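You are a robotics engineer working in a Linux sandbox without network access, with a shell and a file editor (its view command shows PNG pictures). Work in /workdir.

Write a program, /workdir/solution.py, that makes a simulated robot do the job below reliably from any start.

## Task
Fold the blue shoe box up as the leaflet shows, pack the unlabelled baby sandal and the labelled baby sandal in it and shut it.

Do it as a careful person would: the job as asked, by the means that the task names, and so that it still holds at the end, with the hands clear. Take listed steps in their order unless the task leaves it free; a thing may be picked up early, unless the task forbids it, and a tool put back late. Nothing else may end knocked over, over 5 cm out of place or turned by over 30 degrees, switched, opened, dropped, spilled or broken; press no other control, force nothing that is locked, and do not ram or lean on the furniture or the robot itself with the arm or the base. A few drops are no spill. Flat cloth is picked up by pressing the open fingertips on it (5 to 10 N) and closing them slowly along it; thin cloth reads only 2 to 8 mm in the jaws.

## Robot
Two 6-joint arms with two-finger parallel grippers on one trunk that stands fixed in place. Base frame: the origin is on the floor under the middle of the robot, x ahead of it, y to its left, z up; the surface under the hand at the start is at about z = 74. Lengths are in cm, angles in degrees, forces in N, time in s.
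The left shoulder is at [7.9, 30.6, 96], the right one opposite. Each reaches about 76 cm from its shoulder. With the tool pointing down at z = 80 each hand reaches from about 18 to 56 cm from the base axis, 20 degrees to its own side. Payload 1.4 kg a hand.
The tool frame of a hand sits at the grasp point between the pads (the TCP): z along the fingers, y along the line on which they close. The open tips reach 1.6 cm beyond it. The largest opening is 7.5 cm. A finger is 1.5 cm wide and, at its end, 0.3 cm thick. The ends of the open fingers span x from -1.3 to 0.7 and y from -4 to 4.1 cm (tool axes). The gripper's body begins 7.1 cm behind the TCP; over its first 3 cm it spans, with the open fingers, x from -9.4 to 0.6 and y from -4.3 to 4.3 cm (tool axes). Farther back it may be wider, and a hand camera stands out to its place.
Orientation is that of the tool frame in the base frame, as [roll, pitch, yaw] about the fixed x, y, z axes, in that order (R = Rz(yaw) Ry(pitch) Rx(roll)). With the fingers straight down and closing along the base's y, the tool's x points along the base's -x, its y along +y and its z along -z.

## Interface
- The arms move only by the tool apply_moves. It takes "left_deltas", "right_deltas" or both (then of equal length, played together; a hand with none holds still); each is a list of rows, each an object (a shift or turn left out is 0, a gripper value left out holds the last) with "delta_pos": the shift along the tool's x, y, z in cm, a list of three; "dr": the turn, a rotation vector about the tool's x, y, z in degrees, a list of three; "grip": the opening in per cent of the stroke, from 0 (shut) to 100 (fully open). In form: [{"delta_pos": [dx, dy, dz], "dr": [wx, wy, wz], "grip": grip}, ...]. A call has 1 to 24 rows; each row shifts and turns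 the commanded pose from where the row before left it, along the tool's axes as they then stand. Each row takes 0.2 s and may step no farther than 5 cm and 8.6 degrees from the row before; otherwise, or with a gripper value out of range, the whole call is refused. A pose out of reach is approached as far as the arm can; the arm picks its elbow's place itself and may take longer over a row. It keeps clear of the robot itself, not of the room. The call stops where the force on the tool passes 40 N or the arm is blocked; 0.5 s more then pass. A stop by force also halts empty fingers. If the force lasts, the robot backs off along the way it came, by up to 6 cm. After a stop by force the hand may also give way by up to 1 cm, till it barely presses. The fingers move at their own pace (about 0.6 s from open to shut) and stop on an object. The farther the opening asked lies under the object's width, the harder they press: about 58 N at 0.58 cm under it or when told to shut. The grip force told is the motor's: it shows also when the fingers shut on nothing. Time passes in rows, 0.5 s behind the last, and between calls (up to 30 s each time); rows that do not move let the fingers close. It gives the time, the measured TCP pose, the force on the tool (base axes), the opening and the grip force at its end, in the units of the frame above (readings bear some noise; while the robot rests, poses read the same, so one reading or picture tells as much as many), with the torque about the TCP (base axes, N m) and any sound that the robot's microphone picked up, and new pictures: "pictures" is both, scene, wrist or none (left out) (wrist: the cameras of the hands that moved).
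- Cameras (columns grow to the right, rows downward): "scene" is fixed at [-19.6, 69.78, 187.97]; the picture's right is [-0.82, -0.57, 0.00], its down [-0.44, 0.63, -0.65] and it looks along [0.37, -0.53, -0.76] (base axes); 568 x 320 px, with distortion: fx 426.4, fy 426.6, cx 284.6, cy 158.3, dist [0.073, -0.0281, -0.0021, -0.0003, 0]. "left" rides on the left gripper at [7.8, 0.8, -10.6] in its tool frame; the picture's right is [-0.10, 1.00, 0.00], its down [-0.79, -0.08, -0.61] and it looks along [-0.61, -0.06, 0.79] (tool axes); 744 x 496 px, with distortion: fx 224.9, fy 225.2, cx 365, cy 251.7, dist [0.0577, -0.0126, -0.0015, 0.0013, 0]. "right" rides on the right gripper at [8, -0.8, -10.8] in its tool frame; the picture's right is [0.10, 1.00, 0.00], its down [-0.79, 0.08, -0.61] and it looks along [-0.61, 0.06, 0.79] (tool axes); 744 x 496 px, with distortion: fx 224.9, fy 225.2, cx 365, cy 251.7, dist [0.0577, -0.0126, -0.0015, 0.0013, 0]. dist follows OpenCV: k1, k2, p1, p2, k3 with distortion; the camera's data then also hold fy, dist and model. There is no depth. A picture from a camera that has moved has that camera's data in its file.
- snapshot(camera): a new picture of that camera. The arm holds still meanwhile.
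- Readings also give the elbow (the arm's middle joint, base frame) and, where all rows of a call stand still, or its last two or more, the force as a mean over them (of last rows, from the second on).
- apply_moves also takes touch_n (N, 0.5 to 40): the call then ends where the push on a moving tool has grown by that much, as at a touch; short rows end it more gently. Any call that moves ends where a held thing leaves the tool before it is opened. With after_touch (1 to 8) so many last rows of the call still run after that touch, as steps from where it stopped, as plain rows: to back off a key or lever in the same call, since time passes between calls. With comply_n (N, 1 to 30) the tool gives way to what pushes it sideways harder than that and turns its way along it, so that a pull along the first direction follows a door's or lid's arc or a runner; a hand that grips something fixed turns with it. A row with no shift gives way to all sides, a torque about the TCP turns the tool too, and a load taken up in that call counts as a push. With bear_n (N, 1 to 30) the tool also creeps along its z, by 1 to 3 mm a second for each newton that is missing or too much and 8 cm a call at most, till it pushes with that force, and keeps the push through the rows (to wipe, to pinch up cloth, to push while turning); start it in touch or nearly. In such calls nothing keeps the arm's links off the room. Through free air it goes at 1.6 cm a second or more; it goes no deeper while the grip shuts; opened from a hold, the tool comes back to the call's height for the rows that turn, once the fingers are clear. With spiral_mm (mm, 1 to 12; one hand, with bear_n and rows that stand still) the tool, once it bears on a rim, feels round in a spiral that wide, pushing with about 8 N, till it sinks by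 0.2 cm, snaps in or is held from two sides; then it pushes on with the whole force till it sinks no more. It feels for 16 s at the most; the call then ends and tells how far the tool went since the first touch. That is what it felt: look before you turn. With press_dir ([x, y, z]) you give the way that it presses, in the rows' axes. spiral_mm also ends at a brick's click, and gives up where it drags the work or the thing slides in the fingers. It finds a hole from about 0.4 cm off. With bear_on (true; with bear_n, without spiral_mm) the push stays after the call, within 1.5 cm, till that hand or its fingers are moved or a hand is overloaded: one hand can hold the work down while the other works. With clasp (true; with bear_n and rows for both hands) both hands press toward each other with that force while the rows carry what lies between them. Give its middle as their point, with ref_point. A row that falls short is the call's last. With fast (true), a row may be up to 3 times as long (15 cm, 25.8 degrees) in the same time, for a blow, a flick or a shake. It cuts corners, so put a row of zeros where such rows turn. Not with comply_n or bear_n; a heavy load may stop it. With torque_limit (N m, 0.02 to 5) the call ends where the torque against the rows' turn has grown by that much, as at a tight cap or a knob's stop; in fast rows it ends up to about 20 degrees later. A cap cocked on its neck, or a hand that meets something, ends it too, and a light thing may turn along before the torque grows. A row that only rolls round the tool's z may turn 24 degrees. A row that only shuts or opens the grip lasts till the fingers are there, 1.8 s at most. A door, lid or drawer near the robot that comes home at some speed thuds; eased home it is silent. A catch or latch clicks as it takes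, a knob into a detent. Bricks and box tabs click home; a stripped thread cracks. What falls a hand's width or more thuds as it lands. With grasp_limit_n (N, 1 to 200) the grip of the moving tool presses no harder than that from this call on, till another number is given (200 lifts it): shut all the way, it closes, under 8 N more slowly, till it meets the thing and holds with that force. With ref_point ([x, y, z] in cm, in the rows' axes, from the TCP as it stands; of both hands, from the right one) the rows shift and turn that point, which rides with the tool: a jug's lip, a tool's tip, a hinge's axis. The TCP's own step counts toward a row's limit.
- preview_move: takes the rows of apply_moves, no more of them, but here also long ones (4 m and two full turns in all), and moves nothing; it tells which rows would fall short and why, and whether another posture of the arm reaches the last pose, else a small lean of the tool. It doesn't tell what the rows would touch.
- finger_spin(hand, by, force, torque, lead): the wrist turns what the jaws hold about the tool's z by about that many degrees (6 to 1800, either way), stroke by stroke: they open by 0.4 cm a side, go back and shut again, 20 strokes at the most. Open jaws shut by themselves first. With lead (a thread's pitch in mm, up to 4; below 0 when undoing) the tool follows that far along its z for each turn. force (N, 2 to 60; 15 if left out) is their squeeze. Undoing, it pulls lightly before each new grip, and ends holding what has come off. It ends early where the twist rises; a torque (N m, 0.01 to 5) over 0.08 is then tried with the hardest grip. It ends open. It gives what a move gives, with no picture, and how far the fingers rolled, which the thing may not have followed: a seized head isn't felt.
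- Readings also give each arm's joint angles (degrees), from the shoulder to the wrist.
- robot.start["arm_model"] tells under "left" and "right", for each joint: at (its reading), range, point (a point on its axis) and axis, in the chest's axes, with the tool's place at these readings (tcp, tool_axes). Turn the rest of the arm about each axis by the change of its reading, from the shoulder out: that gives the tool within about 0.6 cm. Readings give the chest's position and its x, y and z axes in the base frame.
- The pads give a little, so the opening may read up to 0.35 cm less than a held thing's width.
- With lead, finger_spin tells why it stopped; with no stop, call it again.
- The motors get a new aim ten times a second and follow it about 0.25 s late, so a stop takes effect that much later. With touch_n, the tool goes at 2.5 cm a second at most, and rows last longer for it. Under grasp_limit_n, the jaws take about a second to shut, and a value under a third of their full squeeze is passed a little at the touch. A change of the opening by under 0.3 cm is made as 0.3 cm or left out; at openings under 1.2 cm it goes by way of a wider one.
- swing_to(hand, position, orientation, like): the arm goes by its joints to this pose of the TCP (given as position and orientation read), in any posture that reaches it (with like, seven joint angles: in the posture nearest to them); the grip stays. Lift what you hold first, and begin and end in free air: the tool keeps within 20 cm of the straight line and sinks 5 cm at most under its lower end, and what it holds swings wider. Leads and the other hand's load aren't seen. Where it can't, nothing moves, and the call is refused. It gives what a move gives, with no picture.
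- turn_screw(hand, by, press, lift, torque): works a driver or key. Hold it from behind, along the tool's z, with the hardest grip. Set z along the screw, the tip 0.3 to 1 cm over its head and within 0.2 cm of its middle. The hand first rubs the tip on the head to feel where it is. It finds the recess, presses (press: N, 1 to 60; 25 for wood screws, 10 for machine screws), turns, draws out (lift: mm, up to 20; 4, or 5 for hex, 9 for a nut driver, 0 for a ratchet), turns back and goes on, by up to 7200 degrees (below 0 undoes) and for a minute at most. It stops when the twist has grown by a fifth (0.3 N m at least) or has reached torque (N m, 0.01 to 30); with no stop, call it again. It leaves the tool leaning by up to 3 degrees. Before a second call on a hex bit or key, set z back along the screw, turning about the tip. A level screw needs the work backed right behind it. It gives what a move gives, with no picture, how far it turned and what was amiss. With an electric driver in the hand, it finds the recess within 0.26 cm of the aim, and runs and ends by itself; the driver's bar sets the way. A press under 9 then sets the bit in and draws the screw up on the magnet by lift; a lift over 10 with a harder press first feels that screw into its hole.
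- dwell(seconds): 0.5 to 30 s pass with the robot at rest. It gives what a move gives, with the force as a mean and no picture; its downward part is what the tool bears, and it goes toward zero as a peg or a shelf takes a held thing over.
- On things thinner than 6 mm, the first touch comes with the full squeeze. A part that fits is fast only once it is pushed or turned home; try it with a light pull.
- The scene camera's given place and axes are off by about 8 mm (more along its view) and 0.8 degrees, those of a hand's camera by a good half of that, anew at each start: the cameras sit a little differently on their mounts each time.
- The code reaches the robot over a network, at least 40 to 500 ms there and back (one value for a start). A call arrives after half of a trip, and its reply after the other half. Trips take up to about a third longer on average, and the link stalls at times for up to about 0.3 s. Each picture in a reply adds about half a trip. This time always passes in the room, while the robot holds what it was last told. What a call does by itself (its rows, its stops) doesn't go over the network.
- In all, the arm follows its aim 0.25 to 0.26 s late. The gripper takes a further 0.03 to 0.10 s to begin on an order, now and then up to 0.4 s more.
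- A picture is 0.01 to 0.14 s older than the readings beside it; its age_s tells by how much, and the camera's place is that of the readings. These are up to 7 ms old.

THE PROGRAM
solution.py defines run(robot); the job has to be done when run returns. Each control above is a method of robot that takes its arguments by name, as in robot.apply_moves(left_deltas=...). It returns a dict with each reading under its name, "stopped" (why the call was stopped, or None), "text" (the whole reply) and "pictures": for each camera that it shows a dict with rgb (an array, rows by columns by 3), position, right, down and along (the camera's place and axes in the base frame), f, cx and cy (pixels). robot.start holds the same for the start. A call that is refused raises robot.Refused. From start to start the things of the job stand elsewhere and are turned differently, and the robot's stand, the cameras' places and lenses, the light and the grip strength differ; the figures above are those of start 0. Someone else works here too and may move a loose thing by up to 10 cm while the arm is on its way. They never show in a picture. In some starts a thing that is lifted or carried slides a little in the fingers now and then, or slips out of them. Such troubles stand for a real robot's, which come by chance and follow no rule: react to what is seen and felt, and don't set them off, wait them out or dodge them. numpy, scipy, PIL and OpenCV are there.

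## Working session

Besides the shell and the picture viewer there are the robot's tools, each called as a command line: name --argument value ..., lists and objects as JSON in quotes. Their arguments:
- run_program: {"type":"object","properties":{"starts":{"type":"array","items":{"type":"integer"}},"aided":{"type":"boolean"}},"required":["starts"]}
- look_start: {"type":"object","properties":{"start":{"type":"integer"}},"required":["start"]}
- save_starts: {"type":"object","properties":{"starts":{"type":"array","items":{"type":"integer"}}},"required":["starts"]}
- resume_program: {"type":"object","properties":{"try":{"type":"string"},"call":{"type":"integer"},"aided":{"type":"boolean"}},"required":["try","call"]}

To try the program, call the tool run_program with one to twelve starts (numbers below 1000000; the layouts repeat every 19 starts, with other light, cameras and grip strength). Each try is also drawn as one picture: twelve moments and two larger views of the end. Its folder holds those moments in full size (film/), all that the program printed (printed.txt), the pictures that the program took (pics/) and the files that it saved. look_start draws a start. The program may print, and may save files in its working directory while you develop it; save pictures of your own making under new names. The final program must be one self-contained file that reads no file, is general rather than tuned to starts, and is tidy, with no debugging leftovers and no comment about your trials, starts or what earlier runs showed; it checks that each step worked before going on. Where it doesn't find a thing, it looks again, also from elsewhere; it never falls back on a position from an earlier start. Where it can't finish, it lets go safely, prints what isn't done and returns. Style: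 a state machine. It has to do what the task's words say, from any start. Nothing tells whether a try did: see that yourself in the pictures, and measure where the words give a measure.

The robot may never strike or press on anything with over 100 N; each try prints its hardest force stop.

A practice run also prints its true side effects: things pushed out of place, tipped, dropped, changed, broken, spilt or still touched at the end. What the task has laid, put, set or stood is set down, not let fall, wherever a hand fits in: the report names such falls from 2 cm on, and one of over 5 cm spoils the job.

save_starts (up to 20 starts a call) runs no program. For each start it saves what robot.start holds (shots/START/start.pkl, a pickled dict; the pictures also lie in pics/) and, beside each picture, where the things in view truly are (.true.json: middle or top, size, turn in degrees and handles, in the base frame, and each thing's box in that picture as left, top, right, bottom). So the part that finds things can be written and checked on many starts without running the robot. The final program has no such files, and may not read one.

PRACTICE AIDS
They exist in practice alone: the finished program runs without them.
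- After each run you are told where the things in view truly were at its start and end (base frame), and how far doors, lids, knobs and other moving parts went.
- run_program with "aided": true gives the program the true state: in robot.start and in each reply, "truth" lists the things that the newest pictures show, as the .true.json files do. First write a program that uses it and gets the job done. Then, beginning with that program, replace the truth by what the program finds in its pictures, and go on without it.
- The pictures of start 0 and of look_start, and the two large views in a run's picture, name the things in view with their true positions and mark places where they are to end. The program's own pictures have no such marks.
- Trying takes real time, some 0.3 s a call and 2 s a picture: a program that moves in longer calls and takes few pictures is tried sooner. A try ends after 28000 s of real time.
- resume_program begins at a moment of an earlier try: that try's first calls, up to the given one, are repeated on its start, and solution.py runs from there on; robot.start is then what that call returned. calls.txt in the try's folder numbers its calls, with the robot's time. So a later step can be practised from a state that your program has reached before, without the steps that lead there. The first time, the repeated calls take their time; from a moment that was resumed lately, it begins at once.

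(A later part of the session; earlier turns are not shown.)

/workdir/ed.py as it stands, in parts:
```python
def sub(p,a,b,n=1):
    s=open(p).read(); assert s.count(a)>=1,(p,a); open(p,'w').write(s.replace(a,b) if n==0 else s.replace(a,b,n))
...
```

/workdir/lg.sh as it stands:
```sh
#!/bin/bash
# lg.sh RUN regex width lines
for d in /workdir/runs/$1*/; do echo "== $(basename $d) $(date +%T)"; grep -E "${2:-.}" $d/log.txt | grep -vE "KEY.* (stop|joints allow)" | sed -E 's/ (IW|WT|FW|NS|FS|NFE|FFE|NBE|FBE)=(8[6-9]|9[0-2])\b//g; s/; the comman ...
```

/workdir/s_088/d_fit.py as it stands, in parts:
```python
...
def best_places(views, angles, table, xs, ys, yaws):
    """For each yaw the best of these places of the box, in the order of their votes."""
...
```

run_program --starts '[10,11,12,13]' --aided true

```text
start 10: the program ran to its end; ended at 13 s after 8 calls; force stops 0; side effects: none; picture: runs/089_start10/film.png
truly, at the start (base frame, cm): blue shoe box middle [46.6, -10.0, 74.1], turned 32.0 degrees; unlabelled baby sandal middle [62.8, 34.7, 76.6], turned 61.0 degrees; blue shoe box inside top [46.5, -9.8, 74.2], turned 32.0 degrees; labelled baby sandal middle [39.8, -48.7, 76.6], turned 89.0 degrees; folded child t-shirt middle [45.1, 60.8, 79.1], turned -90.0 degrees; folded child t-shirt middle [45.3, 61.5, 77.1], turned -89.0 degrees; blue shoe box lid flap middle [27.6, 20.4, 74.1], turned to 0.0 degrees (shut 90.0, open 0.0); folded child t-shirt middle [44.1, 60.9, 75.0], turned -91.0 degrees; blue shoe box right lid wing middle [42.6, 16.8, 74.1], turned to 0.0 degrees (shut 90.0, open 0.0); blue shoe box lid middle [33.7, 10.7, 74.1], turned to -0.0 degrees (shut 90.0, open 0.0); blue shoe box left front ear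 middle [42.7, -26.2, 74.1], turned to -0.0 degrees (shut 90.0, open 0.0); top drawer cabinet drawer middle [-15.0, -65.1, 87.2], slid to 0.0 (shut 0.0, open 37.5); blue shoe box left side middle [36.5, -16.3, 74.1], turned to -0.0 degrees (shut 90.0, open 0.0); blue shoe box left lid wing middle [24.3, 5.3, 74.1], turned to -0.0 degrees (shut 90.0, open 0.0)
truly, at the end (base frame, cm): blue shoe box middle [46.6, -10.0, 74.1], turned 32.0 degrees; unlabelled baby sandal middle [62.8, 34.7, 76.6], turned 61.0 degrees; blue shoe box inside top [46.5, -9.8, 74.2], turned 32.0 degrees; labelled baby sandal middle [39.8, -48.7, 76.6], turned 89.0 degrees; blue shoe box back wall middle [40.0, 0.5, 74.1], turned to -0.0 degrees (shut 90.0, open 0.0); blue shoe box lid middle [33.7, 10.7, 74.1], turned to -0.0 degrees (shut 90.0, open 0.0); blue shoe box left back ear middle [30.3, -6.4, 74.1], turned to 0.0 degrees (shut 90.0, open 0.0); blue shoe box left lid wing middle [24.3, 5.3, 74.1], turned to -0.0 degrees (shut 90.0, open 0.0); blue shoe box right back ear middle [50.5, 6.3, 74.1], turned to 0.0 degrees (shut 90.0, open 0.0); blue shoe box right lid wing middle [42.6, 16.8, 74.1], turned to 0.0 degrees (shut 90.0, open 0.0); blue shoe box left front ear middle [42.7, -26.2, 74.1], turned to -0.0 degrees (shut 90.0, open 0.0); blue shoe box left side middle [36.5, -16.3, 74.1], turned to -0.0 degrees (shut 90.0, open 0.0); blue shoe box right side middle [56.7, -3.6, 74.1], turned to -0.0 degrees (shut 90.0, open 0.0); blue shoe box lid flap middle [27.6, 20.4, 74.1], turned to 0.0 degrees (shut 90.0, open 0.0); blue shoe box front wall middle [53.2, -20.5, 74.1], turned to -0.0 degrees (shut 90.0, open 0.0); blue shoe box wall top middle [55.1, -23.5, 74.1], turned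 to -0.0 degrees (shut 90.0, open 0.0)
truly, parts that move: blue shoe box lid flap turns from 90 (shut) to 0 (open) degrees: 0 at the start, 0 to 0 on the way, 0 at the end; blue shoe box right lid wing turns from 90 (shut) to 0 (open) degrees: 0 at the start, 0 to 0 on the way, 0 at the end; blue shoe box lid turns from 90 (shut) to 0 (open) degrees: -0 at the start, -0 to -0 on the way, -0 at the end; blue shoe box left front ear turns from 90 (shut) to 0 (open) degrees: -0 at the start, -0 to -0 on the way, -0 at the end; top drawer cabinet drawer slides from 0 (shut) to 375 (open) mm: 0 at the start, 0 to 0 on the way, 0 at the end; blue shoe box left side turns from 90 (shut) to 0 (open) degrees: -0 at the start, -0 to -0 on the way, -0 at the end; blue shoe box left lid wing turns from 90 (shut) to 0 (open) degrees: -0 at the start, -0 to -0 on the way, -0 at the end; blue shoe box right back ear turns from 90 (shut) to 0 (open) degrees: 0 at the start, 0 to 0 on the way, 0 at the end

start 11: the program ran to its end; ended at 15 s after 8 calls; force stops 0; side effects: none; picture: runs/089_start11/film.png
truly, at the start (base frame, cm): blue shoe box middle [44.5, -17.8, 74.1], turned 14.0 degrees; unlabelled baby sandal middle [51.3, 25.2, 76.6], turned 98.0 degrees; blue shoe box inside top [44.5, -17.6, 74.2], turned 14.0 degrees; labelled baby sandal middle [43.7, -53.9, 76.6], turned 16.0 degrees; folded child t-shirt middle [40.1, 50.8, 79.1], turned -90.0 degrees; folded child t-shirt middle [40.3, 51.5, 77.1], turned -89.0 degrees; folded child t-shirt middle [39.1, 50.9, 75.0], turned -91.0 degrees; blue shoe box lid flap middle [36.0, 17.1, 74.1], turned to 0.0 degrees (shut 90.0, open 0.0); blue shoe box left front ear middle [35.7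, -32.0, 74.1], turned to -0.0 degrees (shut 90.0, open 0.0); tape dispenser middle [-2.0, -83.0, 99.6], turned -160.0 degrees; blue shoe box lid middle [38.7, 5.9, 74.1], turned to -0.0 degrees (shut 90.0, open 0.0); blue shoe box left lid wing middle [28.1, 3.7, 74.1], turned to -0.0 degrees (shut 90.0, open 0.0); blue shoe box inner wall middle [49.2, -36.8, 74.1], turned to -0.0 degrees (shut 90.0, open 0.0); blue shoe box right lid wing middle [49.2, 8.9, 74.1], turned to 0.0 degrees (shut 90.0, open 0.0); blue shoe box wall top middle [48.3, -33.3, 74.1], turned to -0.0 degrees (shut 90.0, open 0.0); blue shoe box left side middle [32.9, -20.6, 74.1], turned to -0.0 degrees (shut 90.0, open 0.0)
truly, at the end (base frame, cm): blue shoe box middle [44.5, -17.8, 74.1], turned 14.0 degrees; unlabelled baby sandal middle [51.3, 25.2, 76.6], turned 98.0 degrees; blue shoe box inside top [44.5, -17.6, 74.2], turned 14.0 degrees; labelled baby sandal middle [43.7, -53.9, 76.6], turned 16.0 degrees; blue shoe box left front ear middle [35.7, -32.0, 74.1], turned to -0.0 degrees (shut 90.0, open 0.0); blue shoe box left back ear middle [30.1, -9.2, 74.1], turned to 0.0 degrees (shut 90.0, open 0.0); blue shoe box back wall middle [41.6, -5.7, 74.1], turned to -0.0 degrees (shut 90.0, open 0.0); blue shoe box left lid wing middle [28.1, 3.7, 74.1], turned to -0.0 degrees (shut 90.0, open 0.0); blue shoe box lid middle [38.7, 5.9, 74.1], turned to -0.0 degrees (shut 90.0, open 0.0); blue shoe box inner wall middle [49.2, -36.8, 74.1], turned to -0.0 degrees (shut 90.0, open 0.0); blue shoe box wall top middle [48.3, -33.3, 74.1], turned to -0.0 degrees (shut 90.0, open 0.0); blue shoe box left side middle [32.9, -20.6, 74.1], turned to -0.0 degrees (shut 90.0, open 0.0);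 blue shoe box right lid wing middle [49.2, 8.9, 74.1], turned to 0.0 degrees (shut 90.0, open 0.0); blue shoe box front wall middle [47.5, -29.8, 74.1], turned to -0.0 degrees (shut 90.0, open 0.0); blue shoe box right back ear middle [53.3, -3.5, 74.1], turned to 0.0 degrees (shut 90.0, open 0.0); blue shoe box lid flap middle [36.0, 17.1, 74.1], turned to 0.0 degrees (shut 90.0, open 0.0)
truly, parts that move: blue shoe box lid flap turns from 90 (shut) to 0 (open) degrees: 0 at the start, 0 to 0 on the way, 0 at the end; blue shoe box left front ear turns from 90 (shut) to 0 (open) degrees: -0 at the start, -0 to -0 on the way, -0 at the end; blue shoe box lid turns from 90 (shut) to 0 (open) degrees: -0 at the start, -0 to -0 on the way, -0 at the end; blue shoe box left lid wing turns from 90 (shut) to 0 (open) degrees: -0 at the start, -0 to -0 on the way, -0 at the end; blue shoe box inner wall turns from 90 (shut) to 0 (open) degrees: -0 at the start, -0 to -0 on the way, -0 at the end; blue shoe box right lid wing turns from 90 (shut) to 0 (open) degrees: 0 at the start, 0 to 0 on the way, 0 at the end; blue shoe box wall top turns from 90 (shut) to 0 (open) degrees: -0 at the start, -0 to -0 on the way, -0 at the end; blue shoe box left side turns from 90 (shut) to 0 (open) degrees: -0 at the start, -0 to -0 on the way, -0 at the end

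start 12: the program ran to its end; ended at 13 s after 8 calls; force stops 0; side effects: none; picture: runs/089_start12/film.png
truly, at the start (base frame, cm): blue shoe box middle [44.3, -12.2, 74.1], turned -9.0 degrees; unlabelled baby sandal middle [46.5, 33.6, 76.6], turned -70.0 degrees; blue shoe box inside top [44.4, -12.0, 74.2], turned -9.0 degrees; labelled baby sandal middle [64.2, -45.3, 76.6], turned -14.0 degrees; folded child t-shirt middle [45.1, 60.8, 79.1], turned -90.0 degrees; tape dispenser middle [3.0, -73.0, 99.6], turned -160.0 degrees; folded child t-shirt middle [45.3, 61.5, 77.1], turned -89.0 degrees; folded child t-shirt middle [44.1, 60.9, 75.0], turned -91.0 degrees; blue shoe box lid flap middle [49.7, 23.3, 74.1], turned to 0.0 degrees (shut 90.0, open 0.0); blue shoe box inner wall middle [41.4, -31.6, 74.1], turned to -0.0 degrees (shut 90.0, open 0.0); blue shoe box left lid wing middle [37.3, 13.9, 74.1], turned to -0.0 degrees (shut 90.0, open 0.0); blue shoe box wall top middle [42.0, -28.0, 74.1], turned to -0.0 degrees (shut 90.0, open 0.0); blue shoe box left front ear middle [30.8, -22.0, 74.1], turned to -0.0 degrees (shut 90.0, open 0.0); blue shoe box front wall middle [42.5, -24.5, 74.1], turned to -0.0 degrees (shut 90.0, open 0.0); blue shoe box lid middle [48.0, 11.9, 74.1], turned to -0.0 degrees (shut 90.0, open 0.0); marker pen middle [-15.0, -65.0, 96.9], turned -70.0 degrees
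truly, at the end (base frame, cm): blue shoe box middle [44.3, -12.2, 74.1], turned -9.0 degrees; unlabelled baby sandal middle [46.5, 33.6, 76.6], turned -70.0 degrees; blue shoe box inside top [44.4, -12.0, 74.2], turned -9.0 degrees; labelled baby sandal middle [64.2, -45.3, 76.6], turned -14.0 degrees; blue shoe box left back ear middle [34.3, 1.2, 74.1], turned to 0.0 degrees (shut 90.0, open 0.0); blue shoe box back wall middle [46.2, 0.1, 74.1], turned to -0.0 degrees (shut 90.0, open 0.0); blue shoe box left lid wing middle [37.3, 13.9, 74.1], turned to -0.0 degrees (shut 90.0, open 0.0); blue shoe box lid middle [48.0, 11.9, 74.1], turned to -0.0 degrees (shut 90.0, open 0.0); blue shoe box inner wall middle [41.4, -31.6, 74.1], turned to -0.0 degrees (shut 90.0, open 0.0); blue shoe box left side middle [32.5, -10.4, 74.1], turned to -0.0 degrees (shut 90.0, open 0.0); blue shoe box wall top middle [42.0, -28.0, 74.1], turned to -0.0 degrees (shut 90.0, open 0.0); blue shoe box left front ear middle [30.8, -22.0, 74.1], turned to -0.0 degrees (shut 90.0, open 0.0); blue shoe box front wall middle [42.5, -24.5, 74.1], turned to -0.0 degrees (shut 90.0, open 0.0); blue shoe box right back ear middle [57.9, -2.4, 74.1], turned to 0.0 degrees (shut 90.0, open 0.0); blue shoe box right lid wing middle [58.7, 10.7, 74.1], turned to 0.0 degrees (shut 90.0, open 0.0); blue shoe box lid flap middle [49.7, 23.3, 74.1], turned to 0.0 degrees (shut 90.0, open 0.0)
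truly, parts that move: blue shoe box lid flap turns from 90 (shut) to 0 (open) degrees: 0 at the start, 0 to 0 on the way, 0 at the end; blue shoe box inner wall turns from 90 (shut) to 0 (open) degrees: -0 at the start, -0 to -0 on the way, -0 at the end; blue shoe box left lid wing turns from 90 (shut) to 0 (open) degrees: -0 at the start, -0 to -0 on the way, -0 at the end; blue shoe box wall top turns from 90 (shut) to 0 (open) degrees: -0 at the start, -0 to -0 on the way, -0 at the end; blue shoe box left front ear turns from 90 (shut) to 0 (open) degrees: -0 at the start, -0 to -0 on the way, -0 at the end; blue shoe box front wall turns from 90 (shut) to 0 (open) degrees: -0 at the start, -0 to -0 on the way, -0 at the end; blue shoe box lid turns from 90 (shut) to 0 (open) degrees: -0 at the start, -0 to -0 on the way, -0 at the end; blue shoe box left back ear turns from 90 (shut) to 0 (open) degrees: 0 at the start, 0 to 0 on the way, 0 at the end

start 13: the program ran to its end; ended at 14 s after 8 calls; force stops 0; side effects: none; picture: runs/089_start13/film.png
truly, at the start (base frame, cm): blue shoe box middle [36.5, -8.3, 74.1], turned -9.0 degrees; unlabelled baby sandal middle [31.1, 33.9, 76.6], turned 117.0 degrees; blue shoe box inside top [36.5, -8.1, 74.2], turned -9.0 degrees; labelled baby sandal middle [47.8, -47.5, 76.6], turned -140.0 degrees; folded child t-shirt middle [35.1, 55.8, 79.1], turned -90.0 degrees; folded child t-shirt middle [35.3, 56.5, 77.1], turned -89.0 degrees; folded child t-shirt middle [34.1, 55.9, 75.0], turned -91.0 degrees; blue shoe box lid flap middle [42.1, 27.2, 74.1], turned to 0.0 degrees (shut 90.0, open 0.0); blue shoe box inner wall middle [33.5, -27.6, 74.1], turned to -0.0 degrees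 (shut 90.0, open 0.0); blue shoe box left lid wing middle [29.7, 17.9, 74.1], turned to -0.0 degrees (shut 90.0, open 0.0); blue shoe box wall top middle [34.0, -24.1, 74.1], turned to -0.0 degrees (shut 90.0, open 0.0); blue shoe box lid middle [40.3, 15.8, 74.1], turned to -0.0 degrees (shut 90.0, open 0.0); blue shoe box front wall middle [34.6, -20.5, 74.1], turned to -0.0 degrees (shut 90.0, open 0.0); blue shoe box left front ear middle [22.9, -18.0, 74.1], turned to -0.0 degrees (shut 90.0, open 0.0); blue shoe box right lid wing middle [51.1, 14.5, 74.1], turned to 0.0 degrees (shut 90.0, open 0.0); blue shoe box right front ear middle [46.5, -21.7, 74.1], turned to -0.0 degrees (shut 90.0, open 0.0)
truly, at the end (base frame, cm): blue shoe box middle [36.5, -8.3, 74.1], turned -9.0 degrees; unlabelled baby sandal middle [31.1, 33.9, 76.6], turned 117.0 degrees; blue shoe box inside top [36.5, -8.1, 74.2], turned -9.0 degrees; labelled baby sandal middle [47.8, -47.5, 76.6], turned -140.0 degrees; blue shoe box back wall middle [38.4, 4.0, 74.1], turned to -0.0 degrees (shut 90.0, open 0.0); blue shoe box left back ear middle [26.5, 5.2, 74.1], turned to 0.0 degrees (shut 90.0, open 0.0); blue shoe box inner wall middle [33.5, -27.6, 74.1], turned to -0.0 degrees (shut 90.0, open 0.0); blue shoe box right back ear middle [50.1, 1.5, 74.1], turned to 0.0 degrees (shut 90.0, open 0.0); blue shoe box left side middle [24.7, -6.4, 74.1], turned to -0.0 degrees (shut 90.0, open 0.0); blue shoe box lid middle [40.3, 15.8, 74.1], turned to -0.0 degrees (shut 90.0, open 0.0); blue shoe box wall top middle [34.0, -24.1, 74.1], turned to -0.0 degrees (shut 90.0, open 0.0); blue shoe box right side middle [48.3, -10.1, 74.1], turned to -0.0 degrees (shut 90.0, open 0.0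); blue shoe box left lid wing middle [29.7, 17.9, 74.1], turned to -0.0 degrees (shut 90.0, open 0.0); blue shoe box front wall middle [34.6, -20.5, 74.1], turned to -0.0 degrees (shut 90.0, open 0.0); blue shoe box right lid wing middle [51.1, 14.5, 74.1], turned to 0.0 degrees (shut 90.0, open 0.0); blue shoe box left front ear middle [22.9, -18.0, 74.1], turned to -0.0 degrees (shut 90.0, open 0.0)
truly, parts that move: blue shoe box lid flap turns from 90 (shut) to 0 (open) degrees: 0 at the start, 0 to 0 on the way, 0 at the end; blue shoe box inner wall turns from 90 (shut) to 0 (open) degrees: -0 at the start, -0 to -0 on the way, -0 at the end; blue shoe box left lid wing turns from 90 (shut) to 0 (open) degrees: -0 at the start, -0 to -0 on the way, -0 at the end; blue shoe box wall top turns from 90 (shut) to 0 (open) degrees: -0 at the start, -0 to -0 on the way, -0 at the end; blue shoe box lid turns from 90 (shut) to 0 (open) degrees: -0 at the start, -0 to -0 on the way, -0 at the end; blue shoe box front wall turns from 90 (shut) to 0 (open) degrees: -0 at the start, -0 to -0 on the way, -0 at the end; blue shoe box left front ear turns from 90 (shut) to 0 (open) degrees: -0 at the start, -0 to -0 on the way, -0 at the end; blue shoe box right lid wing turns from 90 (shut) to 0 (open) degrees: 0 at the start, 0 to 0 on the way, 0 at the end
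```

```bash
cd /workdir && ./lg.sh 089 'TROUB|STOP|KEY|BAD|END|HALT|EXC|back up|## half.* l |lowered|tucked' 170 30
```

```text
== 089_start10 13:14:57
!! EXC n work
== 089_start11 13:14:57
!! EXC n work
== 089_start12 13:14:57
!! EXC n work
== 089_start13 13:14:57
!! EXC n work
```

```bash
cd /workdir && cat runs/089_start10/log.txt
```

```text
CHECKPOINT search1 0.0 
look 1 r 4.8 307/1 e0.6  | dA  box (46.8 -10.2 29.1) err (0.2 -0.2 -2.9)
CHECKPOINT calibrate2 9.9 
calib 0 None 74.00 (46.8 -10.2 29.1) err (0.2 -0.2 -2.9)
!! EXC n work
    state, lost = getattr(self, state.name.lower())(), False
                  ~~~~~~~~~~~~~~~~~~~~~~~~~~~~~~~~~^^
  File "solution.py", line 1666, in calibrate
    self.survey()
    ~~~~~~~~~~~^^
  File "solution.py", line 2002, in survey
    try: Job.survey(s)
         ~~~~~~~~~~^^^
  File "solution.py", line 1057, in survey
    calibration.add_view(hand, arms.joints(hand), arms.picture(hand)[0])
    ~~~~~~~~~~~~~~~~~~~~^^^^^^^^^^^^^^^^^^^^^^^^^^^^^^^^^^^^^^^^^^^^^^^^
  File "solution.py", line 747, in add_view
    guesses = [place for _, place in best_places([view], flat, self.table, *around)[:3]]
                         ^^^^^^^^
ValueError: too many values to unpack (expected 2)
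```

```bash
cd /workdir && grep -n "best_places" s/*.py && python3 - <<'EOF'
from ed import *
sub(D,"guesses = [place for _, place in best_places([view], flat, self.table, *around)[:3]]","guesses = best_places([view], flat, self.table, *around)[:3]")
EOF
sed -n '/^class Calibration/,$p' s/d_fit.py; cat s/e_sandal.py; python3 mk.py 'j.limit=3; GO'; python3 -c "import pyflakes" 
```

```text
s/d_fit.py:154:def best_places(views, angles, table, xs, ys, yaws):
s/d_fit.py:213:        guesses = [place for _, place in best_places([view], flat, self.table, *around)[:3]]
s/f_hands.py:186:                places = best_places(views, angles, self.level(0), np.arange(22, 66, 2),
class Calibration:
    """Finds joint offsets, camera mounts and the table's height from views of the flat blank."""

    LIKELY = vec(1.2, 3, 3, 3.5, 2, 3.5, 0.45, 0.45, 0.45, 0.45, 0.45, 0.45)
    VIEW_NOISE = np.diag(vec(0.15, 0.15, 0.12, 0.25, 0.25, 0.17) ** 2)

    def __init__(self, arms):
        self.errors = {hand: np.zeros(12) for hand in SIDE}
        self.mounts, self.brightest, self.views, self.places, self.table = {}, {}, [], [], 74.0
        for hand in SIDE:
            rgb, camera = arms.seen(arms.robot.start['pictures'][arms.real(hand)])
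            start = arms.reflect(read_pose(arms.robot.start, arms.real(hand)))
            self.mounts[hand], self.brightest[hand] = camera.within(*start), rgb.max(2)

    def camera(self, hand, joints, errors=None):
        errors = self.errors[hand] if errors is None else errors
        return self.mounts[hand].moved(errors[6:]).on(*forward(hand, joints + errors[:6]))

    def add_view(self, hand, joints, rgb):
        """Takes in a view of the blank at its latest place, made with open jaws."""
        view, flat = View(rgb, self.camera(hand, joints)), dict.fromkeys(HINGES, 0)
        around = self.places[-1][:, None] + np.outer((1, 1, 2), np.arange(-7.5, 8, 1.5))
        guesses = best_places([view], flat, self.table, *around)[:3]
        fit = max((Fit(view, view.camera.within(vec(x, y, self.table), rot_z(yaw)), flat,
                       np.diag(vec(3, 3, 3, 8, 8, 8) ** 2), {}, FAR_REACHES)
                   for x, y, yaw in guesses + self.places[-1:]), key=score_of)
        self.brightest[hand] = np.maximum(self.brightest[hand], rgb.max(2))
        if fit.good and fit.score > 60:
            spread = 4 * np.linalg.inv(fit.sureness)[:6, :6] + self.VIEW_NOISE
            self.views.append((hand, joints, len(self.places) - 1, fit.camera,
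                               np.linalg.inv(np.linalg.cholesky(spread))))
        return fit  # dev

    def solve(self):
        """Tells whether the latest views agree; those that do not are dropped."""
        tips = {hand: [find_fingertip(self.brightest[hand], pixel)
                       for pixel in self.mounts[hand].project(OPEN_TIPS)] for hand in SIDE}

        def unpack(values):
            return dict(zip(SIDE, values[:24].reshape(2, 12))), values[24], values[25:].reshape(-1, 3)

        def misses(values):
            errors, table, places = unpack(values)
            parts = [[(table - 74) / 0.3], ((places - self.places) / vec(10, 10, 30)).ravel()]
            for hand in SIDE:
                expected = self.mounts[hand].moved(errors[hand][6:]).project(OPEN_TIPS)
                parts += [errors[hand] / self.LIKELY]
                parts += [(a - b) / 0.4 for a, b in zip(expected, tips[hand]) if b is not None]
            for hand, joints, index, seen, weight in self.views:
                x, y, yaw = places[index]
                camera = self.camera(hand, joints, errors[hand]).within(vec(x, y, table), rot_z(yaw))
                parts.append(weight @ np.r_[camera.p - seen.p, to_rotvec(camera.R @ seen.R.T)])
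            return np.concatenate(parts)

        guess = np.r_[self.errors['left'], self.errors['right'], self.table, np.ravel(self.places)]
        guess = least_squares(misses, guess, method='lm', ftol=1e-3).x
        best = least_squares(misses, guess, loss='soft_l1', f_scale=2, x_scale='jac', ftol=1e-3)
        latest = [view[0] for view in self.views if view[2] == len(self.places) - 1]
        self.residuals = np.linalg.norm(best.fun[len(best.fun) - 6 * len(self.views):].reshape(-1, 6), axis=1)  # dev
        if min(map(latest.count, SIDE)) < 2 or abs(best.fun[-6 * len(latest):]).mean() > 1.5:
            del self.views[len(self.views) - len(latest):]
            return False
        self.errors, self.table, places = unpack(best.x)
        self.places = list(places)
        return True


# ---------------------------------------------------------------- seeing the sandals

def stadium(half_length, radius, height):
    c, s = cos_sin(np.arange(7.5, 360, 15))
    return np.column_stack([np.sign(c) * (half_length - radius) + radius * c, radius * s,
                            np.full(len(c), height)])


SANDAL = np.vstack([stadium(6.7, 2.8, 0.3), stadium(6.7, 2.8, 1.6), stadium(5.6, 2, 4.3)])


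class Sandal(NamedTuple):
    """The spot under a sandal's middle, the heading of its length, and how much of it shows."""
    p: np.ndarray
    heading: float
    area: float

    def spine(self):
        return self.p + np.outer(np.linspace(-4, 4, 5), rot_z(self.heading)[:, 0])


def on_level(camera, pixels, z):
    rays = camera.rays(pixels)
    return camera.p + rays * ((z - camera.p[2]) / np.minimum(rays[:, 2:], -0.05))


def see_sandals(view, table):
    """The sandals in a view, each fitted to the outline of a green patch."""
    camera, found = view.camera, []
    mask = cv2.morphologyEx(view.green.astype(np.uint8), cv2.MORPH_OPEN, np.ones((2, 2)))
    count, labels = cv2.connectedComponents(cv2.dilate(mask, np.ones((7, 7))))
    ways = np.column_stack(cos_sin(np.arange(0, 360, 15)))
    for label in range(1, count):
        patch = (labels == label) & (mask > 0)
        if patch.sum() < 40:
            continue
        pixels = cv2.convexHull(np.argwhere(patch)[:, ::-1])[:, 0]
        if view.lime[patch].sum() < 0.2 * cv2.contourArea(pixels):
            continue
        rim = np.float32(on_level(camera, pixels, table + 2.5)[:, :2])
        (x, y), (a, b), heading = cv2.minAreaRect(rim)
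        area = cv2.contourArea(rim)
        if not (25 < area < 260 and 12 < x < 78 and abs(y) < 75):
            continue
        extents = (pixels @ ways.T).max(0)

        def misses(place):
            shape = vec(*place[:2], table) + SANDAL @ rot_z(place[2]).T
            return (camera.project(shape) @ ways.T).max(0) - extents

        place = least_squares(misses, (x, y, heading + 90 * (b > a)), loss='soft_l1', f_scale=3).x
        found.append(Sandal(vec(*place[:2], table), place[2], area))
    return foundTraceback (most recent call last):
  File "<string>", line 1, in <module>
    import pyflakes
ModuleNotFoundError: No module named 'pyflakes'
```

run_program --starts '[10,11,12,13]' --aided true

```text
start 10: the program ran to its end; ended at 872 s after 377 calls; force stops 0; side effects: none; picture: runs/090_start10/film.png
truly, at the start (base frame, cm): blue shoe box middle [46.6, -10.0, 74.1], turned 32.0 degrees; unlabelled baby sandal middle [62.8, 34.7, 76.6], turned 61.0 degrees; blue shoe box inside top [46.5, -9.8, 74.2], turned 32.0 degrees; labelled baby sandal middle [39.8, -48.7, 76.6], turned 89.0 degrees; folded child t-shirt middle [45.1, 60.8, 79.1], turned -90.0 degrees; folded child t-shirt middle [45.3, 61.5, 77.1], turned -89.0 degrees; blue shoe box lid flap middle [27.6, 20.4, 74.1], turned to 0.0 degrees (shut 90.0, open 0.0); folded child t-shirt middle [44.1, 60.9, 75.0], turned -91.0 degrees; blue shoe box right lid wing middle [42.6, 16.8, 74.1], turned to 0.0 degrees (shut 90.0, open 0.0); blue shoe box lid middle [33.7, 10.7, 74.1], turned to -0.0 degrees (shut 90.0, open 0.0); blue shoe box left front ear middle [42.7, -26.2, 74.1], turned to -0.0 degrees (shut 90.0, open 0.0); top drawer cabinet drawer middle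 [-15.0, -65.1, 87.2], slid to 0.0 (shut 0.0, open 37.5); blue shoe box left side middle [36.5, -16.3, 74.1], turned to -0.0 degrees (shut 90.0, open 0.0); blue shoe box left lid wing middle [24.3, 5.3, 74.1], turned to -0.0 degrees (shut 90.0, open 0.0)
truly, at the end (base frame, cm): blue shoe box wall top middle [34.4, -17.3, 80.8], turned to 86.8 degrees (shut 90.0, open 0.0); blue shoe box front wall middle [34.3, -17.5, 77.5], turned to 89.6 degrees (shut 90.0, open 0.0); blue shoe box inner wall middle [34.6, -17.0, 77.5], turned to 92.6 degrees (shut 90.0, open 0.0); folded child t-shirt middle [45.1, 60.8, 79.1], turned -90.0 degrees; folded child t-shirt middle [45.3, 61.5, 77.1], turned -89.0 degrees; folded child t-shirt middle [44.1, 60.9, 75.0], turned -91.0 degrees; blue shoe box lid middle [38.3, -8.7, 80.6], turned to 92.8 degrees (shut 90.0, open 0.0); blue shoe box right lid wing middle [45.7, -12.4, 77.9], turned to 88.5 degrees (shut 90.0, open 0.0); blue shoe box right side middle [45.9, -12.8, 77.5], turned to 89.4 degrees (shut 90.0, open 0.0); blue shoe box left lid wing middle [30.6, -5.6, 77.9], turned to 88.5 degrees (shut 90.0, open 0.0); blue shoe box left side middle [30.1, -5.7, 77.5], turned to 89.4 degrees (shut 90.0, open 0.0); blue shoe box back wall middle [41.8, -0.9, 77.5], turned to 88.6 degrees (shut 90.0, open 0.0)
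truly, parts that move: blue shoe box lid flap turns from 90 (shut) to 0 (open) degrees: 0 at the start, -4.8 to 117.7 on the way, 87.2 at the end; blue shoe box right lid wing turns from 90 (shut) to 0 (open) degrees: 0 at the start, 0 to 145.3 on the way, 88.5 at the end; blue shoe box lid turns from 90 (shut) to 0 (open) degrees: -0 at the start, -3.6 to 92.8 on the way, 92.8 at the end; blue shoe box left front ear turns from 90 (shut) to 0 (open) degrees: -0 at the start, -14.6 to 145.8 on the way, 89.6 at the end; top drawer cabinet drawer slides from 0 (shut) to 375 (open) mm: 0 at the start, 0 to 0 on the way, 0 at the end; blue shoe box left side turns from 90 (shut) to 0 (open) degrees: -0 at the start, -0 to 143.5 on the way, 89.4 at the end; blue shoe box left lid wing turns from 90 (shut) to 0 (open) degrees: -0 at the start, -0.2 to 145.3 on the way, 88.5 at the end; blue shoe box right back ear turns from 90 (shut) to 0 (open) degrees: 0 at the start, -25.7 to 150 on the way, 90.3 at the end
The sandals are packed and the box is shut.

start 11: the program ran to its end; ended at 613 s after 254 calls; force stops 1, the hardest at 40 N; side effects: none; picture: runs/090_start11/film.png
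truly, at the start (base frame, cm): blue shoe box middle [44.5, -17.8, 74.1], turned 14.0 degrees; unlabelled baby sandal middle [51.3, 25.2, 76.6], turned 98.0 degrees; blue shoe box inside top [44.5, -17.6, 74.2], turned 14.0 degrees; labelled baby sandal middle [43.7, -53.9, 76.6], turned 16.0 degrees; folded child t-shirt middle [40.1, 50.8, 79.1], turned -90.0 degrees; folded child t-shirt middle [40.3, 51.5, 77.1], turned -89.0 degrees; folded child t-shirt middle [39.1, 50.9, 75.0], turned -91.0 degrees; blue shoe box lid flap middle [36.0, 17.1, 74.1], turned to 0.0 degrees (shut 90.0, open 0.0); blue shoe box left front ear middle [35.7, -32.0, 74.1], turned to -0.0 degrees (shut 90.0, open 0.0); tape dispenser middle [-2.0, -83.0, 99.6], turned -160.0 degrees; blue shoe box lid middle [38.7, 5.9, 74.1], turned to -0.0 degrees (shut 90.0, open 0.0); blue shoe box left lid wing middle [28.1, 3.7, 74.1], turned to -0.0 degrees (shut 90.0, open 0.0); blue shoe box inner wall middle [49.2, -36.8, 74.1], turned to -0.0 degrees (shut 90.0, open 0.0); blue shoe box right lid wing middle [49.2, 8.9, 74.1], turned to 0.0 degrees (shut 90.0, open 0.0); blue shoe box wall top middle [48.3, -33.3, 74.1], turned to -0.0 degrees (shut 90.0, open 0.0); blue shoe box left side middle [32.9, -20.6, 74.1], turned to -0.0 degrees (shut 90.0, open 0.0)
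truly, at the end (base frame, cm): blue shoe box middle [36.8, -12.6, 74.1], turned 8.0 degrees; unlabelled baby sandal middle [36.5, 34.2, 76.6], turned 94.0 degrees; blue shoe box inside top [36.8, -12.5, 74.2], turned 8.0 degrees; labelled baby sandal middle [43.7, -53.9, 76.6], turned 16.0 degrees; blue shoe box right front ear middle [43.8, -20.7, 77.6], turned to 85.8 degrees (shut 90.0, open 0.0); blue shoe box inner wall middle [38.3, -23.0, 81.5], turned to 71.7 degrees (shut 90.0, open 0.0); blue shoe box right side middle [45.5, -11.4, 77.5], turned to 87.7 degrees (shut 90.0, open 0.0); blue shoe box wall top middle [38.7, -25.8, 79.6], turned to 26.9 degrees (shut 90.0, open 0.0); blue shoe box front wall middle [38.4, -23.7, 76.7], turned to 51.6 degrees (shut 90.0, open 0.0); blue shoe box left front ear middle [31.9, -22.3, 77.8], turned to 87.5 degrees (shut 90.0, open 0.0); blue shoe box right back ear middle [41.3, -3.0, 77.6], turned to 87.8 degrees (shut 90.0, open 0.0); folded child t-shirt middle [40.1, 50.8, 79.1], turned -90.0 degrees; blue shoe box left side middle [27.8, -13.9, 77.4], turned to 81.6 degrees (shut 90.0, open 0.0); folded child t-shirt middle [40.3, 51.5, 77.1], turned -89.0 degrees; folded child t-shirt middle [39.1, 50.9, 75.0], turned -91.0 degrees; blue shoe box left back ear middle [29.4, -4.7, 77.8], turned to 87.6 degrees (shut 90.0, open 0.0)
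truly, parts that move: blue shoe box lid flap turns from 90 (shut) to 0 (open) degrees: 0 at the start, 0 to 1.3 on the way, 0.3 at the end; blue shoe box left front ear turns from 90 (shut) to 0 (open) degrees: -0 at the start, -2.4 to 146.9 on the way, 87.5 at the end; blue shoe box lid turns from 90 (shut) to 0 (open) degrees: -0 at the start, -1.7 to 6.7 on the way, -1.3 at the end; blue shoe box left lid wing turns from 90 (shut) to 0 (open) degrees: -0 at the start, -0 to 5.6 on the way, 1.1 at the end; blue shoe box inner wall turns from 90 (shut) to 0 (open) degrees: -0 at the start, -0.1 to 124.7 on the way, 71.7 at the end; blue shoe box right lid wing turns from 90 (shut) to 0 (open) degrees: 0 at the start, 0 to 3 on the way, 1 at the end; blue shoe box wall top turns from 90 (shut) to 0 (open) degrees: -0 at the start, -0 to 54.7 on the way, 26.9 at the end; blue shoe box left side turns from 90 (shut) to 0 (open) degrees: -0 at the start, -0 to 137 on the way, 81.6 at the end
folding and locking the front wall: a move ended early: stopped in row 6 (right hand): the force on the tool passed its limit at 40 N (the readings are from after the stop); the commanded pose is now the measured one
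folding and locking the front wall: the box is not where it was
folding and locking the front wall: the box is not where it was

start 12: the program ran to its end; ended at 984 s after 438 calls; force stops 0; side effects: bx r was dropped, not set down; labelled baby sandal was let fall 14 cm into its place; picture: runs/090_start12/film.png
truly, at the start (base frame, cm): blue shoe box middle [44.3, -12.2, 74.1], turned -9.0 degrees; unlabelled baby sandal middle [46.5, 33.6, 76.6], turned -70.0 degrees; blue shoe box inside top [44.4, -12.0, 74.2], turned -9.0 degrees; labelled baby sandal middle [64.2, -45.3, 76.6], turned -14.0 degrees; folded child t-shirt middle [45.1, 60.8, 79.1], turned -90.0 degrees; tape dispenser middle [3.0, -73.0, 99.6], turned -160.0 degrees; folded child t-shirt middle [45.3, 61.5, 77.1], turned -89.0 degrees; folded child t-shirt middle [44.1, 60.9, 75.0], turned -91.0 degrees; blue shoe box lid flap middle [49.7, 23.3, 74.1], turned to 0.0 degrees (shut 90.0, open 0.0); blue shoe box inner wall middle [41.4, -31.6, 74.1], turned to -0.0 degrees (shut 90.0, open 0.0); blue shoe box left lid wing middle [37.3, 13.9, 74.1], turned to -0.0 degrees (shut 90.0, open 0.0); blue shoe box wall top middle [42.0, -28.0, 74.1], turned to -0.0 degrees (shut 90.0, open 0.0); blue shoe box left front ear middle [30.8, -22.0, 74.1], turned to -0.0 degrees (shut 90.0, open 0.0); blue shoe box front wall middle [42.5, -24.5, 74.1], turned to -0.0 degrees (shut 90.0, open 0.0); blue shoe box lid middle [48.0, 11.9, 74.1], turned to -0.0 degrees (shut 90.0, open 0.0); marker pen middle [-15.0, -65.0, 96.9], turned -70.0 degrees
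truly, at the end (base frame, cm): blue shoe box middle [40.2, -8.7, 74.1], turned -29.0 degrees; unlabelled baby sandal middle [42.2, -5.5, 76.9], turned -119.0 degrees; blue shoe box inside top [40.3, -8.6, 74.2], turned -29.0 degrees; labelled baby sandal middle [26.8, -62.0, 76.6], turned 78.0 degrees; blue shoe box wall top middle [36.0, -16.4, 80.8], turned to 83.9 degrees (shut 90.0, open 0.0); blue shoe box front wall middle [35.8, -16.6, 77.5], turned to 89.6 degrees (shut 90.0, open 0.0); blue shoe box inner wall middle [36.1, -16.1, 77.6], turned to 95.4 degrees (shut 90.0, open 0.0); folded child t-shirt middle [45.1, 60.8, 79.1], turned -90.0 degrees; blue shoe box left lid wing middle [43.4, 14.2, 84.0], turned to 86.3 degrees (shut 90.0, open 0.0); folded child t-shirt middle [45.3, 61.5, 77.1], turned -89.0 degrees; folded child t-shirt middle [44.1, 60.9, 75.0], turned -91.0 degrees; blue shoe box lid flap middle [54.8, 17.3, 88.5], turned to 66.6 degrees (shut 90.0, open 0.0); blue shoe box right side middle [47.8, -12.9, 77.5], turned to 89.1 degrees (shut 90.0, open 0.0); blue shoe box lid middle [51.2, 10.9, 81.5], turned to -1.4 degrees (shut 90.0, open 0.0); blue shoe box left side middle [32.7, -4.5, 77.5], turned to 89.0 degrees (shut 90.0, open 0.0); blue shoe box left back ear middle [39.6, 1.9, 77.5], turned to 86.8 degrees (shut 90.0, open 0.0)
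truly, parts that move: blue shoe box lid flap turns from 90 (shut) to 0 (open) degrees: 0 at the start, -4.8 to 117.7 on the way, 66.6 at the end; blue shoe box inner wall turns from 90 (shut) to 0 (open) degrees: -0 at the start, -0.1 to 124.4 on the way, 95.4 at the end; blue shoe box left lid wing turns from 90 (shut) to 0 (open) degrees: -0 at the start, -0 to 145.2 on the way, 86.3 at the end; blue shoe box wall top turns from 90 (shut) to 0 (open) degrees: -0 at the start, -0 to 89.2 on the way, 83.9 at the end; blue shoe box left front ear turns from 90 (shut) to 0 (open) degrees: -0 at the start, -13.9 to 145.8 on the way, 89.6 at the end; blue shoe box front wall turns from 90 (shut) to 0 (open) degrees: -0 at the start, -0.4 to 91.6 on the way, 89.6 at the end; blue shoe box lid turns from 90 (shut) to 0 (open) degrees: -0 at the start, -7.4 to 9.6 on the way, -1.4 at the end; blue shoe box left back ear turns from 90 (shut) to 0 (open) degrees: 0 at the start, -13.9 to 146.2 on the way, 86.8 at the end
folding the far side up: the far side lies flat again
folding the wings of the lid: the jaws missed the near wing
packing the sandals: a sandal is nowhere to be seen

start 13: the program ran to its end; ended at 947 s after 408 calls; force stops 0; side effects: bx box lid is still touched; picture: runs/090_start13/film.png
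truly, at the start (base frame, cm): blue shoe box middle [36.5, -8.3, 74.1], turned -9.0 degrees; unlabelled baby sandal middle [31.1, 33.9, 76.6], turned 117.0 degrees; blue shoe box inside top [36.5, -8.1, 74.2], turned -9.0 degrees; labelled baby sandal middle [47.8, -47.5, 76.6], turned -140.0 degrees; folded child t-shirt middle [35.1, 55.8, 79.1], turned -90.0 degrees; folded child t-shirt middle [35.3, 56.5, 77.1], turned -89.0 degrees; folded child t-shirt middle [34.1, 55.9, 75.0], turned -91.0 degrees; blue shoe box lid flap middle [42.1, 27.2, 74.1], turned to 0.0 degrees (shut 90.0, open 0.0); blue shoe box inner wall middle [33.5, -27.6, 74.1], turned to -0.0 degrees (shut 90.0, open 0.0); blue shoe box left lid wing middle [29.7, 17.9, 74.1], turned to -0.0 degrees (shut 90.0, open 0.0); blue shoe box wall top middle [34.0, -24.1, 74.1], turned to -0.0 degrees (shut 90.0, open 0.0); blue shoe box lid middle [40.3, 15.8, 74.1], turned to -0.0 degrees (shut 90.0, open 0.0); blue shoe box front wall middle [34.6, -20.5, 74.1], turned to -0.0 degrees (shut 90.0, open 0.0); blue shoe box left front ear middle [22.9, -18.0, 74.1], turned to -0.0 degrees (shut 90.0, open 0.0); blue shoe box right lid wing middle [51.1, 14.5, 74.1], turned to 0.0 degrees (shut 90.0, open 0.0); blue shoe box right front ear middle [46.5, -21.7, 74.1], turned to -0.0 degrees (shut 90.0, open 0.0)
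truly, at the end (base frame, cm): blue shoe box middle [38.3, -17.5, 74.1], turned -13.0 degrees; unlabelled baby sandal middle [41.4, -15.3, 80.1], turned 62.0 degrees; blue shoe box inside top [38.3, -17.3, 74.2], turned -13.0 degrees; labelled baby sandal middle [36.9, -20.9, 76.9], turned -103.0 degrees; blue shoe box lid middle [39.2, -13.6, 87.8], turned to 35.2 degrees (shut 90.0, open 0.0); blue shoe box left lid wing middle [30.5, -13.9, 86.6], turned to 86.4 degrees (shut 90.0, open 0.0); blue shoe box lid flap middle [37.4, -21.2, 94.3], turned to 65.3 degrees (shut 90.0, open 0.0); blue shoe box right lid wing middle [47.1, -17.9, 86.6], turned to 79.3 degrees (shut 90.0, open 0.0); blue shoe box left back ear middle [34.7, -7.6, 77.5], turned to 90.0 degrees (shut 90.0, open 0.0); blue shoe box wall top middle [36.2, -26.0, 80.8], turned to 86.6 degrees (shut 90.0, open 0.0); blue shoe box left side middle [29.8, -15.4, 77.5], turned to 89.1 degrees (shut 90.0, open 0.0); blue shoe box back wall middle [40.4, -8.7, 77.5], turned to 90.4 degrees (shut 90.0, open 0.0); blue shoe box right back ear middle [45.9, -10.3, 77.5], turned to 90.0 degrees (shut 90.0, open 0.0); blue shoe box front wall middle [36.2, -26.3, 77.5], turned to 89.6 degrees (shut 90.0, open 0.0); blue shoe box inner wall middle [36.3, -25.7, 77.5], turned to 92.8 degrees (shut 90.0, open 0.0); blue shoe box right side middle [46.7, -19.5, 77.5], turned to 89.0 degrees (shut 90.0, open 0.0)
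truly, parts that move: blue shoe box lid flap turns from 90 (shut) to 0 (open) degrees: 0 at the start, -5.7 to 116.9 on the way, 65.3 at the end; blue shoe box inner wall turns from 90 (shut) to 0 (open) degrees: -0 at the start, -0 to 123.7 on the way, 92.8 at the end; blue shoe box left lid wing turns from 90 (shut) to 0 (open) degrees: -0 at the start, -0 to 145.6 on the way, 86.4 at the end; blue shoe box wall top turns from 90 (shut) to 0 (open) degrees: -0 at the start, -0 to 90.3 on the way, 86.6 at the end; blue shoe box lid turns from 90 (shut) to 0 (open) degrees: -0 at the start, -1.9 to 35.3 on the way, 35.2 at the end; blue shoe box front wall turns from 90 (shut) to 0 (open) degrees: -0 at the start, -0.2 to 91.5 on the way, 89.6 at the end; blue shoe box left front ear turns from 90 (shut) to 0 (open) degrees: -0 at the start, -17.4 to 145.6 on the way, 89.6 at the end; blue shoe box right lid wing turns from 90 (shut) to 0 (open) degrees: 0 at the start, -0.6 to 145.9 on the way, 79.3 at the end
shutting the lid: the lid is not under the fingers
shutting the lid: the lid is not under the fingers
shutting the lid: the lid is not under the fingers
```

```bash
cd /workdir && ./lg.sh 090 'TROUB|STOP|KEY|BAD|END|HALT|EXC|back up|## half.* l |lowered|tucked' 170 30
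```

```text
== 090_start10 13:41:22
look 7 r 84.9 49/182 e1.6 BAD  | dA  (42.0 -11.8 10.0 0.0)
!! STOP 562.0 stopped in row 2 (right hand): the held thing left the tool [] lock_front:1358<front:1767
!! KEY 580.2 heard click, click lock_front:1362
## back up 629.3 l (-2.5 7.5 27.4) lag (0 -0.7 0.5) w 0.16 (39.8 -11.3 -6.0 3.0) FL=-5 L=6 BW=88
## half 839.7 l (-4.0 2.4 16.0) lag (0 -0.2 -0.5) w 0.0 (38.8 -8.9 -27.0 0.0) FL=66 FWi=86 L=31 NW=86 BW=30
## lowered 843.3 l (-3.9 0.6 14.2) lag (-0.1 -0.1 -0.5) w 0.0 (38.7 -8.9 -27.0 0.0) FL=66 FWi=87 L=44 NW=87 IW=93 BW=90
## tucked 851.6 r (0.0 -7.3 7.8) lag (0.3 0.8 0.6) w 3.98 (38.0 -9.2 -24.0 0.0) FL=113 FWi=88 L=74 NW=88 IW=93 BW=88
END 871.8 377 calls 0 troubles FL=87 FWi=88 L=93 NW=88 IW=93 BW=89
== 090_start11 13:41:22
!! STOP 556.8 stopped in row 3 (right hand): the held thing left the tool [] lock_front:1357<front:1767
!! STOP 565.9 stopped in row 6 (right hand): the force on the tool passed its limit at 40 N (the readings are from after the stop) [] lock_front:1360<front:1767
## TROUBLE FRONT: a move ended early: stopped in row 6 (right hand): the force on the tool passed its limit at 40 N (the readings are from after the stop) 565.9 (36.6 -11
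look 34 r 590.6 178/109 e0.6 BAD  | dA IW=-71 WT=-34 NS=6 FW=-30 NBE=5 FBE=4 (36.8 -12.6 8.0 0.0)
## TROUBLE FRONT: the box is not where it was 590.6 (36.8 -12.6 8.0 0.0) IW=72 WT=27 NS=82 FW=52
look 36 r 612.6 175/110 e0.6 BAD  | dA IW=-71 WT=-34 NS=6 FW=-30 NBE=5 FBE=4 (36.8 -12.6 8.0 0.0)
## TROUBLE FRONT: the box is not where it was 612.6 (36.8 -12.6 8.0 0.0) IW=72 WT=27 NS=82 FW=52
HALT 612.6 IW=72 WT=27 NS=82 FW=52
== 090_start12 13:41:22
## TROUBLE FAR_SIDE: the far side lies flat again 251.7 (40.0 -12.2 -3.0 0.0) FS=2
!! STOP 643.7 stopped in row 2 (right hand): the held thing left the tool [] lock_front:1357<front:1767
!! KEY 659.9 heard click, click lock_front:1364
## back up 712.8 l (-2.5 7.6 27.3) lag (0 -0.8 0.7) w 0.15 (40.4 -11.6 -5.0 2.0) FL=-5 L=6 BW=88
## TROUBLE WINGS: the jaws missed the near wing 767.8 (43.2 -17.2 22.0 17.0) IW=94 L=-3 BW=37 FWi=87
!! STOP 954.3 stopped in row 3 (right hand): the held thing left the tool [] set_down:1568<stow:1628<pack:1845
!! KEY 963.7 heard thud hover:1088
## TROUBLE PACK: a sandal is nowhere to be seen 983.4 (40.2 -8.7 -29.0 0.0) FL=67 IW=95 NW=86 WT=84 BW=30 FWi=86
HALT 983.4 FL=67 IW=95 NW=86 WT=84 BW=30 FWi=86
== 090_start13 13:41:22
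!! KEY 106.5 heard thud scout:1517
!! KEY 573.4 heard click, click lock_front:1362
## back up 629.1 l (-2.4 7.3 27.5) lag (-0.1 -0.5 0.5) w 0.16 (39.8 -12.3 -6.0 2.0) FL=-5 L=6 BW=88
## half 849.7 l (-4.0 2.6 15.5) lag (-0.1 -0.4 0.0) w 0.0 (41.0 -9.9 -33.0 0.0) FL=66 IW=93 NW=86 L=35 FWi=80 BW=33
## lowered 853.5 l (-4.0 1.3 15.3) lag (-0.1 -0.9 -1.6) w 0.0 (40.5 -10.8 -31.0 0.0) FL=66 IW=93 NW=86 L=35 FWi=80 BW=90
## TROUBLE SHUT: the lid is not under the fingers 853.5 (40.5 -10.8 -31.0 0.0) FL=66 IW=93 NW=86 L=35 FWi=80 BW=90
## half 895.3 l (-3.9 1.9 16.6) lag (-0.1 -0.1 -0.6) w 0.0 (39.4 -12.6 -25.0 0.0) FL=65 IW=93 NW=86 L=35 FWi=80 BW=90
## lowered 899.0 l (-3.7 0.8 15.8) lag (-0.3 -0.3 -2.1) w 0.0 (39.0 -13.9 -22.0 0.0) FL=65 IW=93 NW=86 L=35 FWi=80 BW=90
## TROUBLE SHUT: the lid is not under the fingers 899.0 (39.0 -13.9 -22.0 0.0) FL=65 IW=93 NW=86 L=35 FWi=80 BW=90
## half 942.4 l (-4.0 1.9 16.8) lag (0 -0.1 -0.7) w 0.0 (38.4 -15.9 -17.0 0.0) FL=65 IW=93 NW=86 L=35 FWi=80 BW=90
## lowered 946.1 l (-3.7 0.6 15.8) lag (-0.3 -0.1 -2.1) w 0.0 (38.3 -17.5 -13.0 0.0) FL=65 IW=93 NW=86 L=35 FWi=79 BW=90
## TROUBLE SHUT: the lid is not under the fingers 946.1 (38.3 -17.5 -13.0 0.0) FL=65 IW=93 NW=86 L=35 FWi=79 BW=90
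HALT 946.1 FL=65 IW=93 NW=86 L=35 FWi=79 BW=90
```

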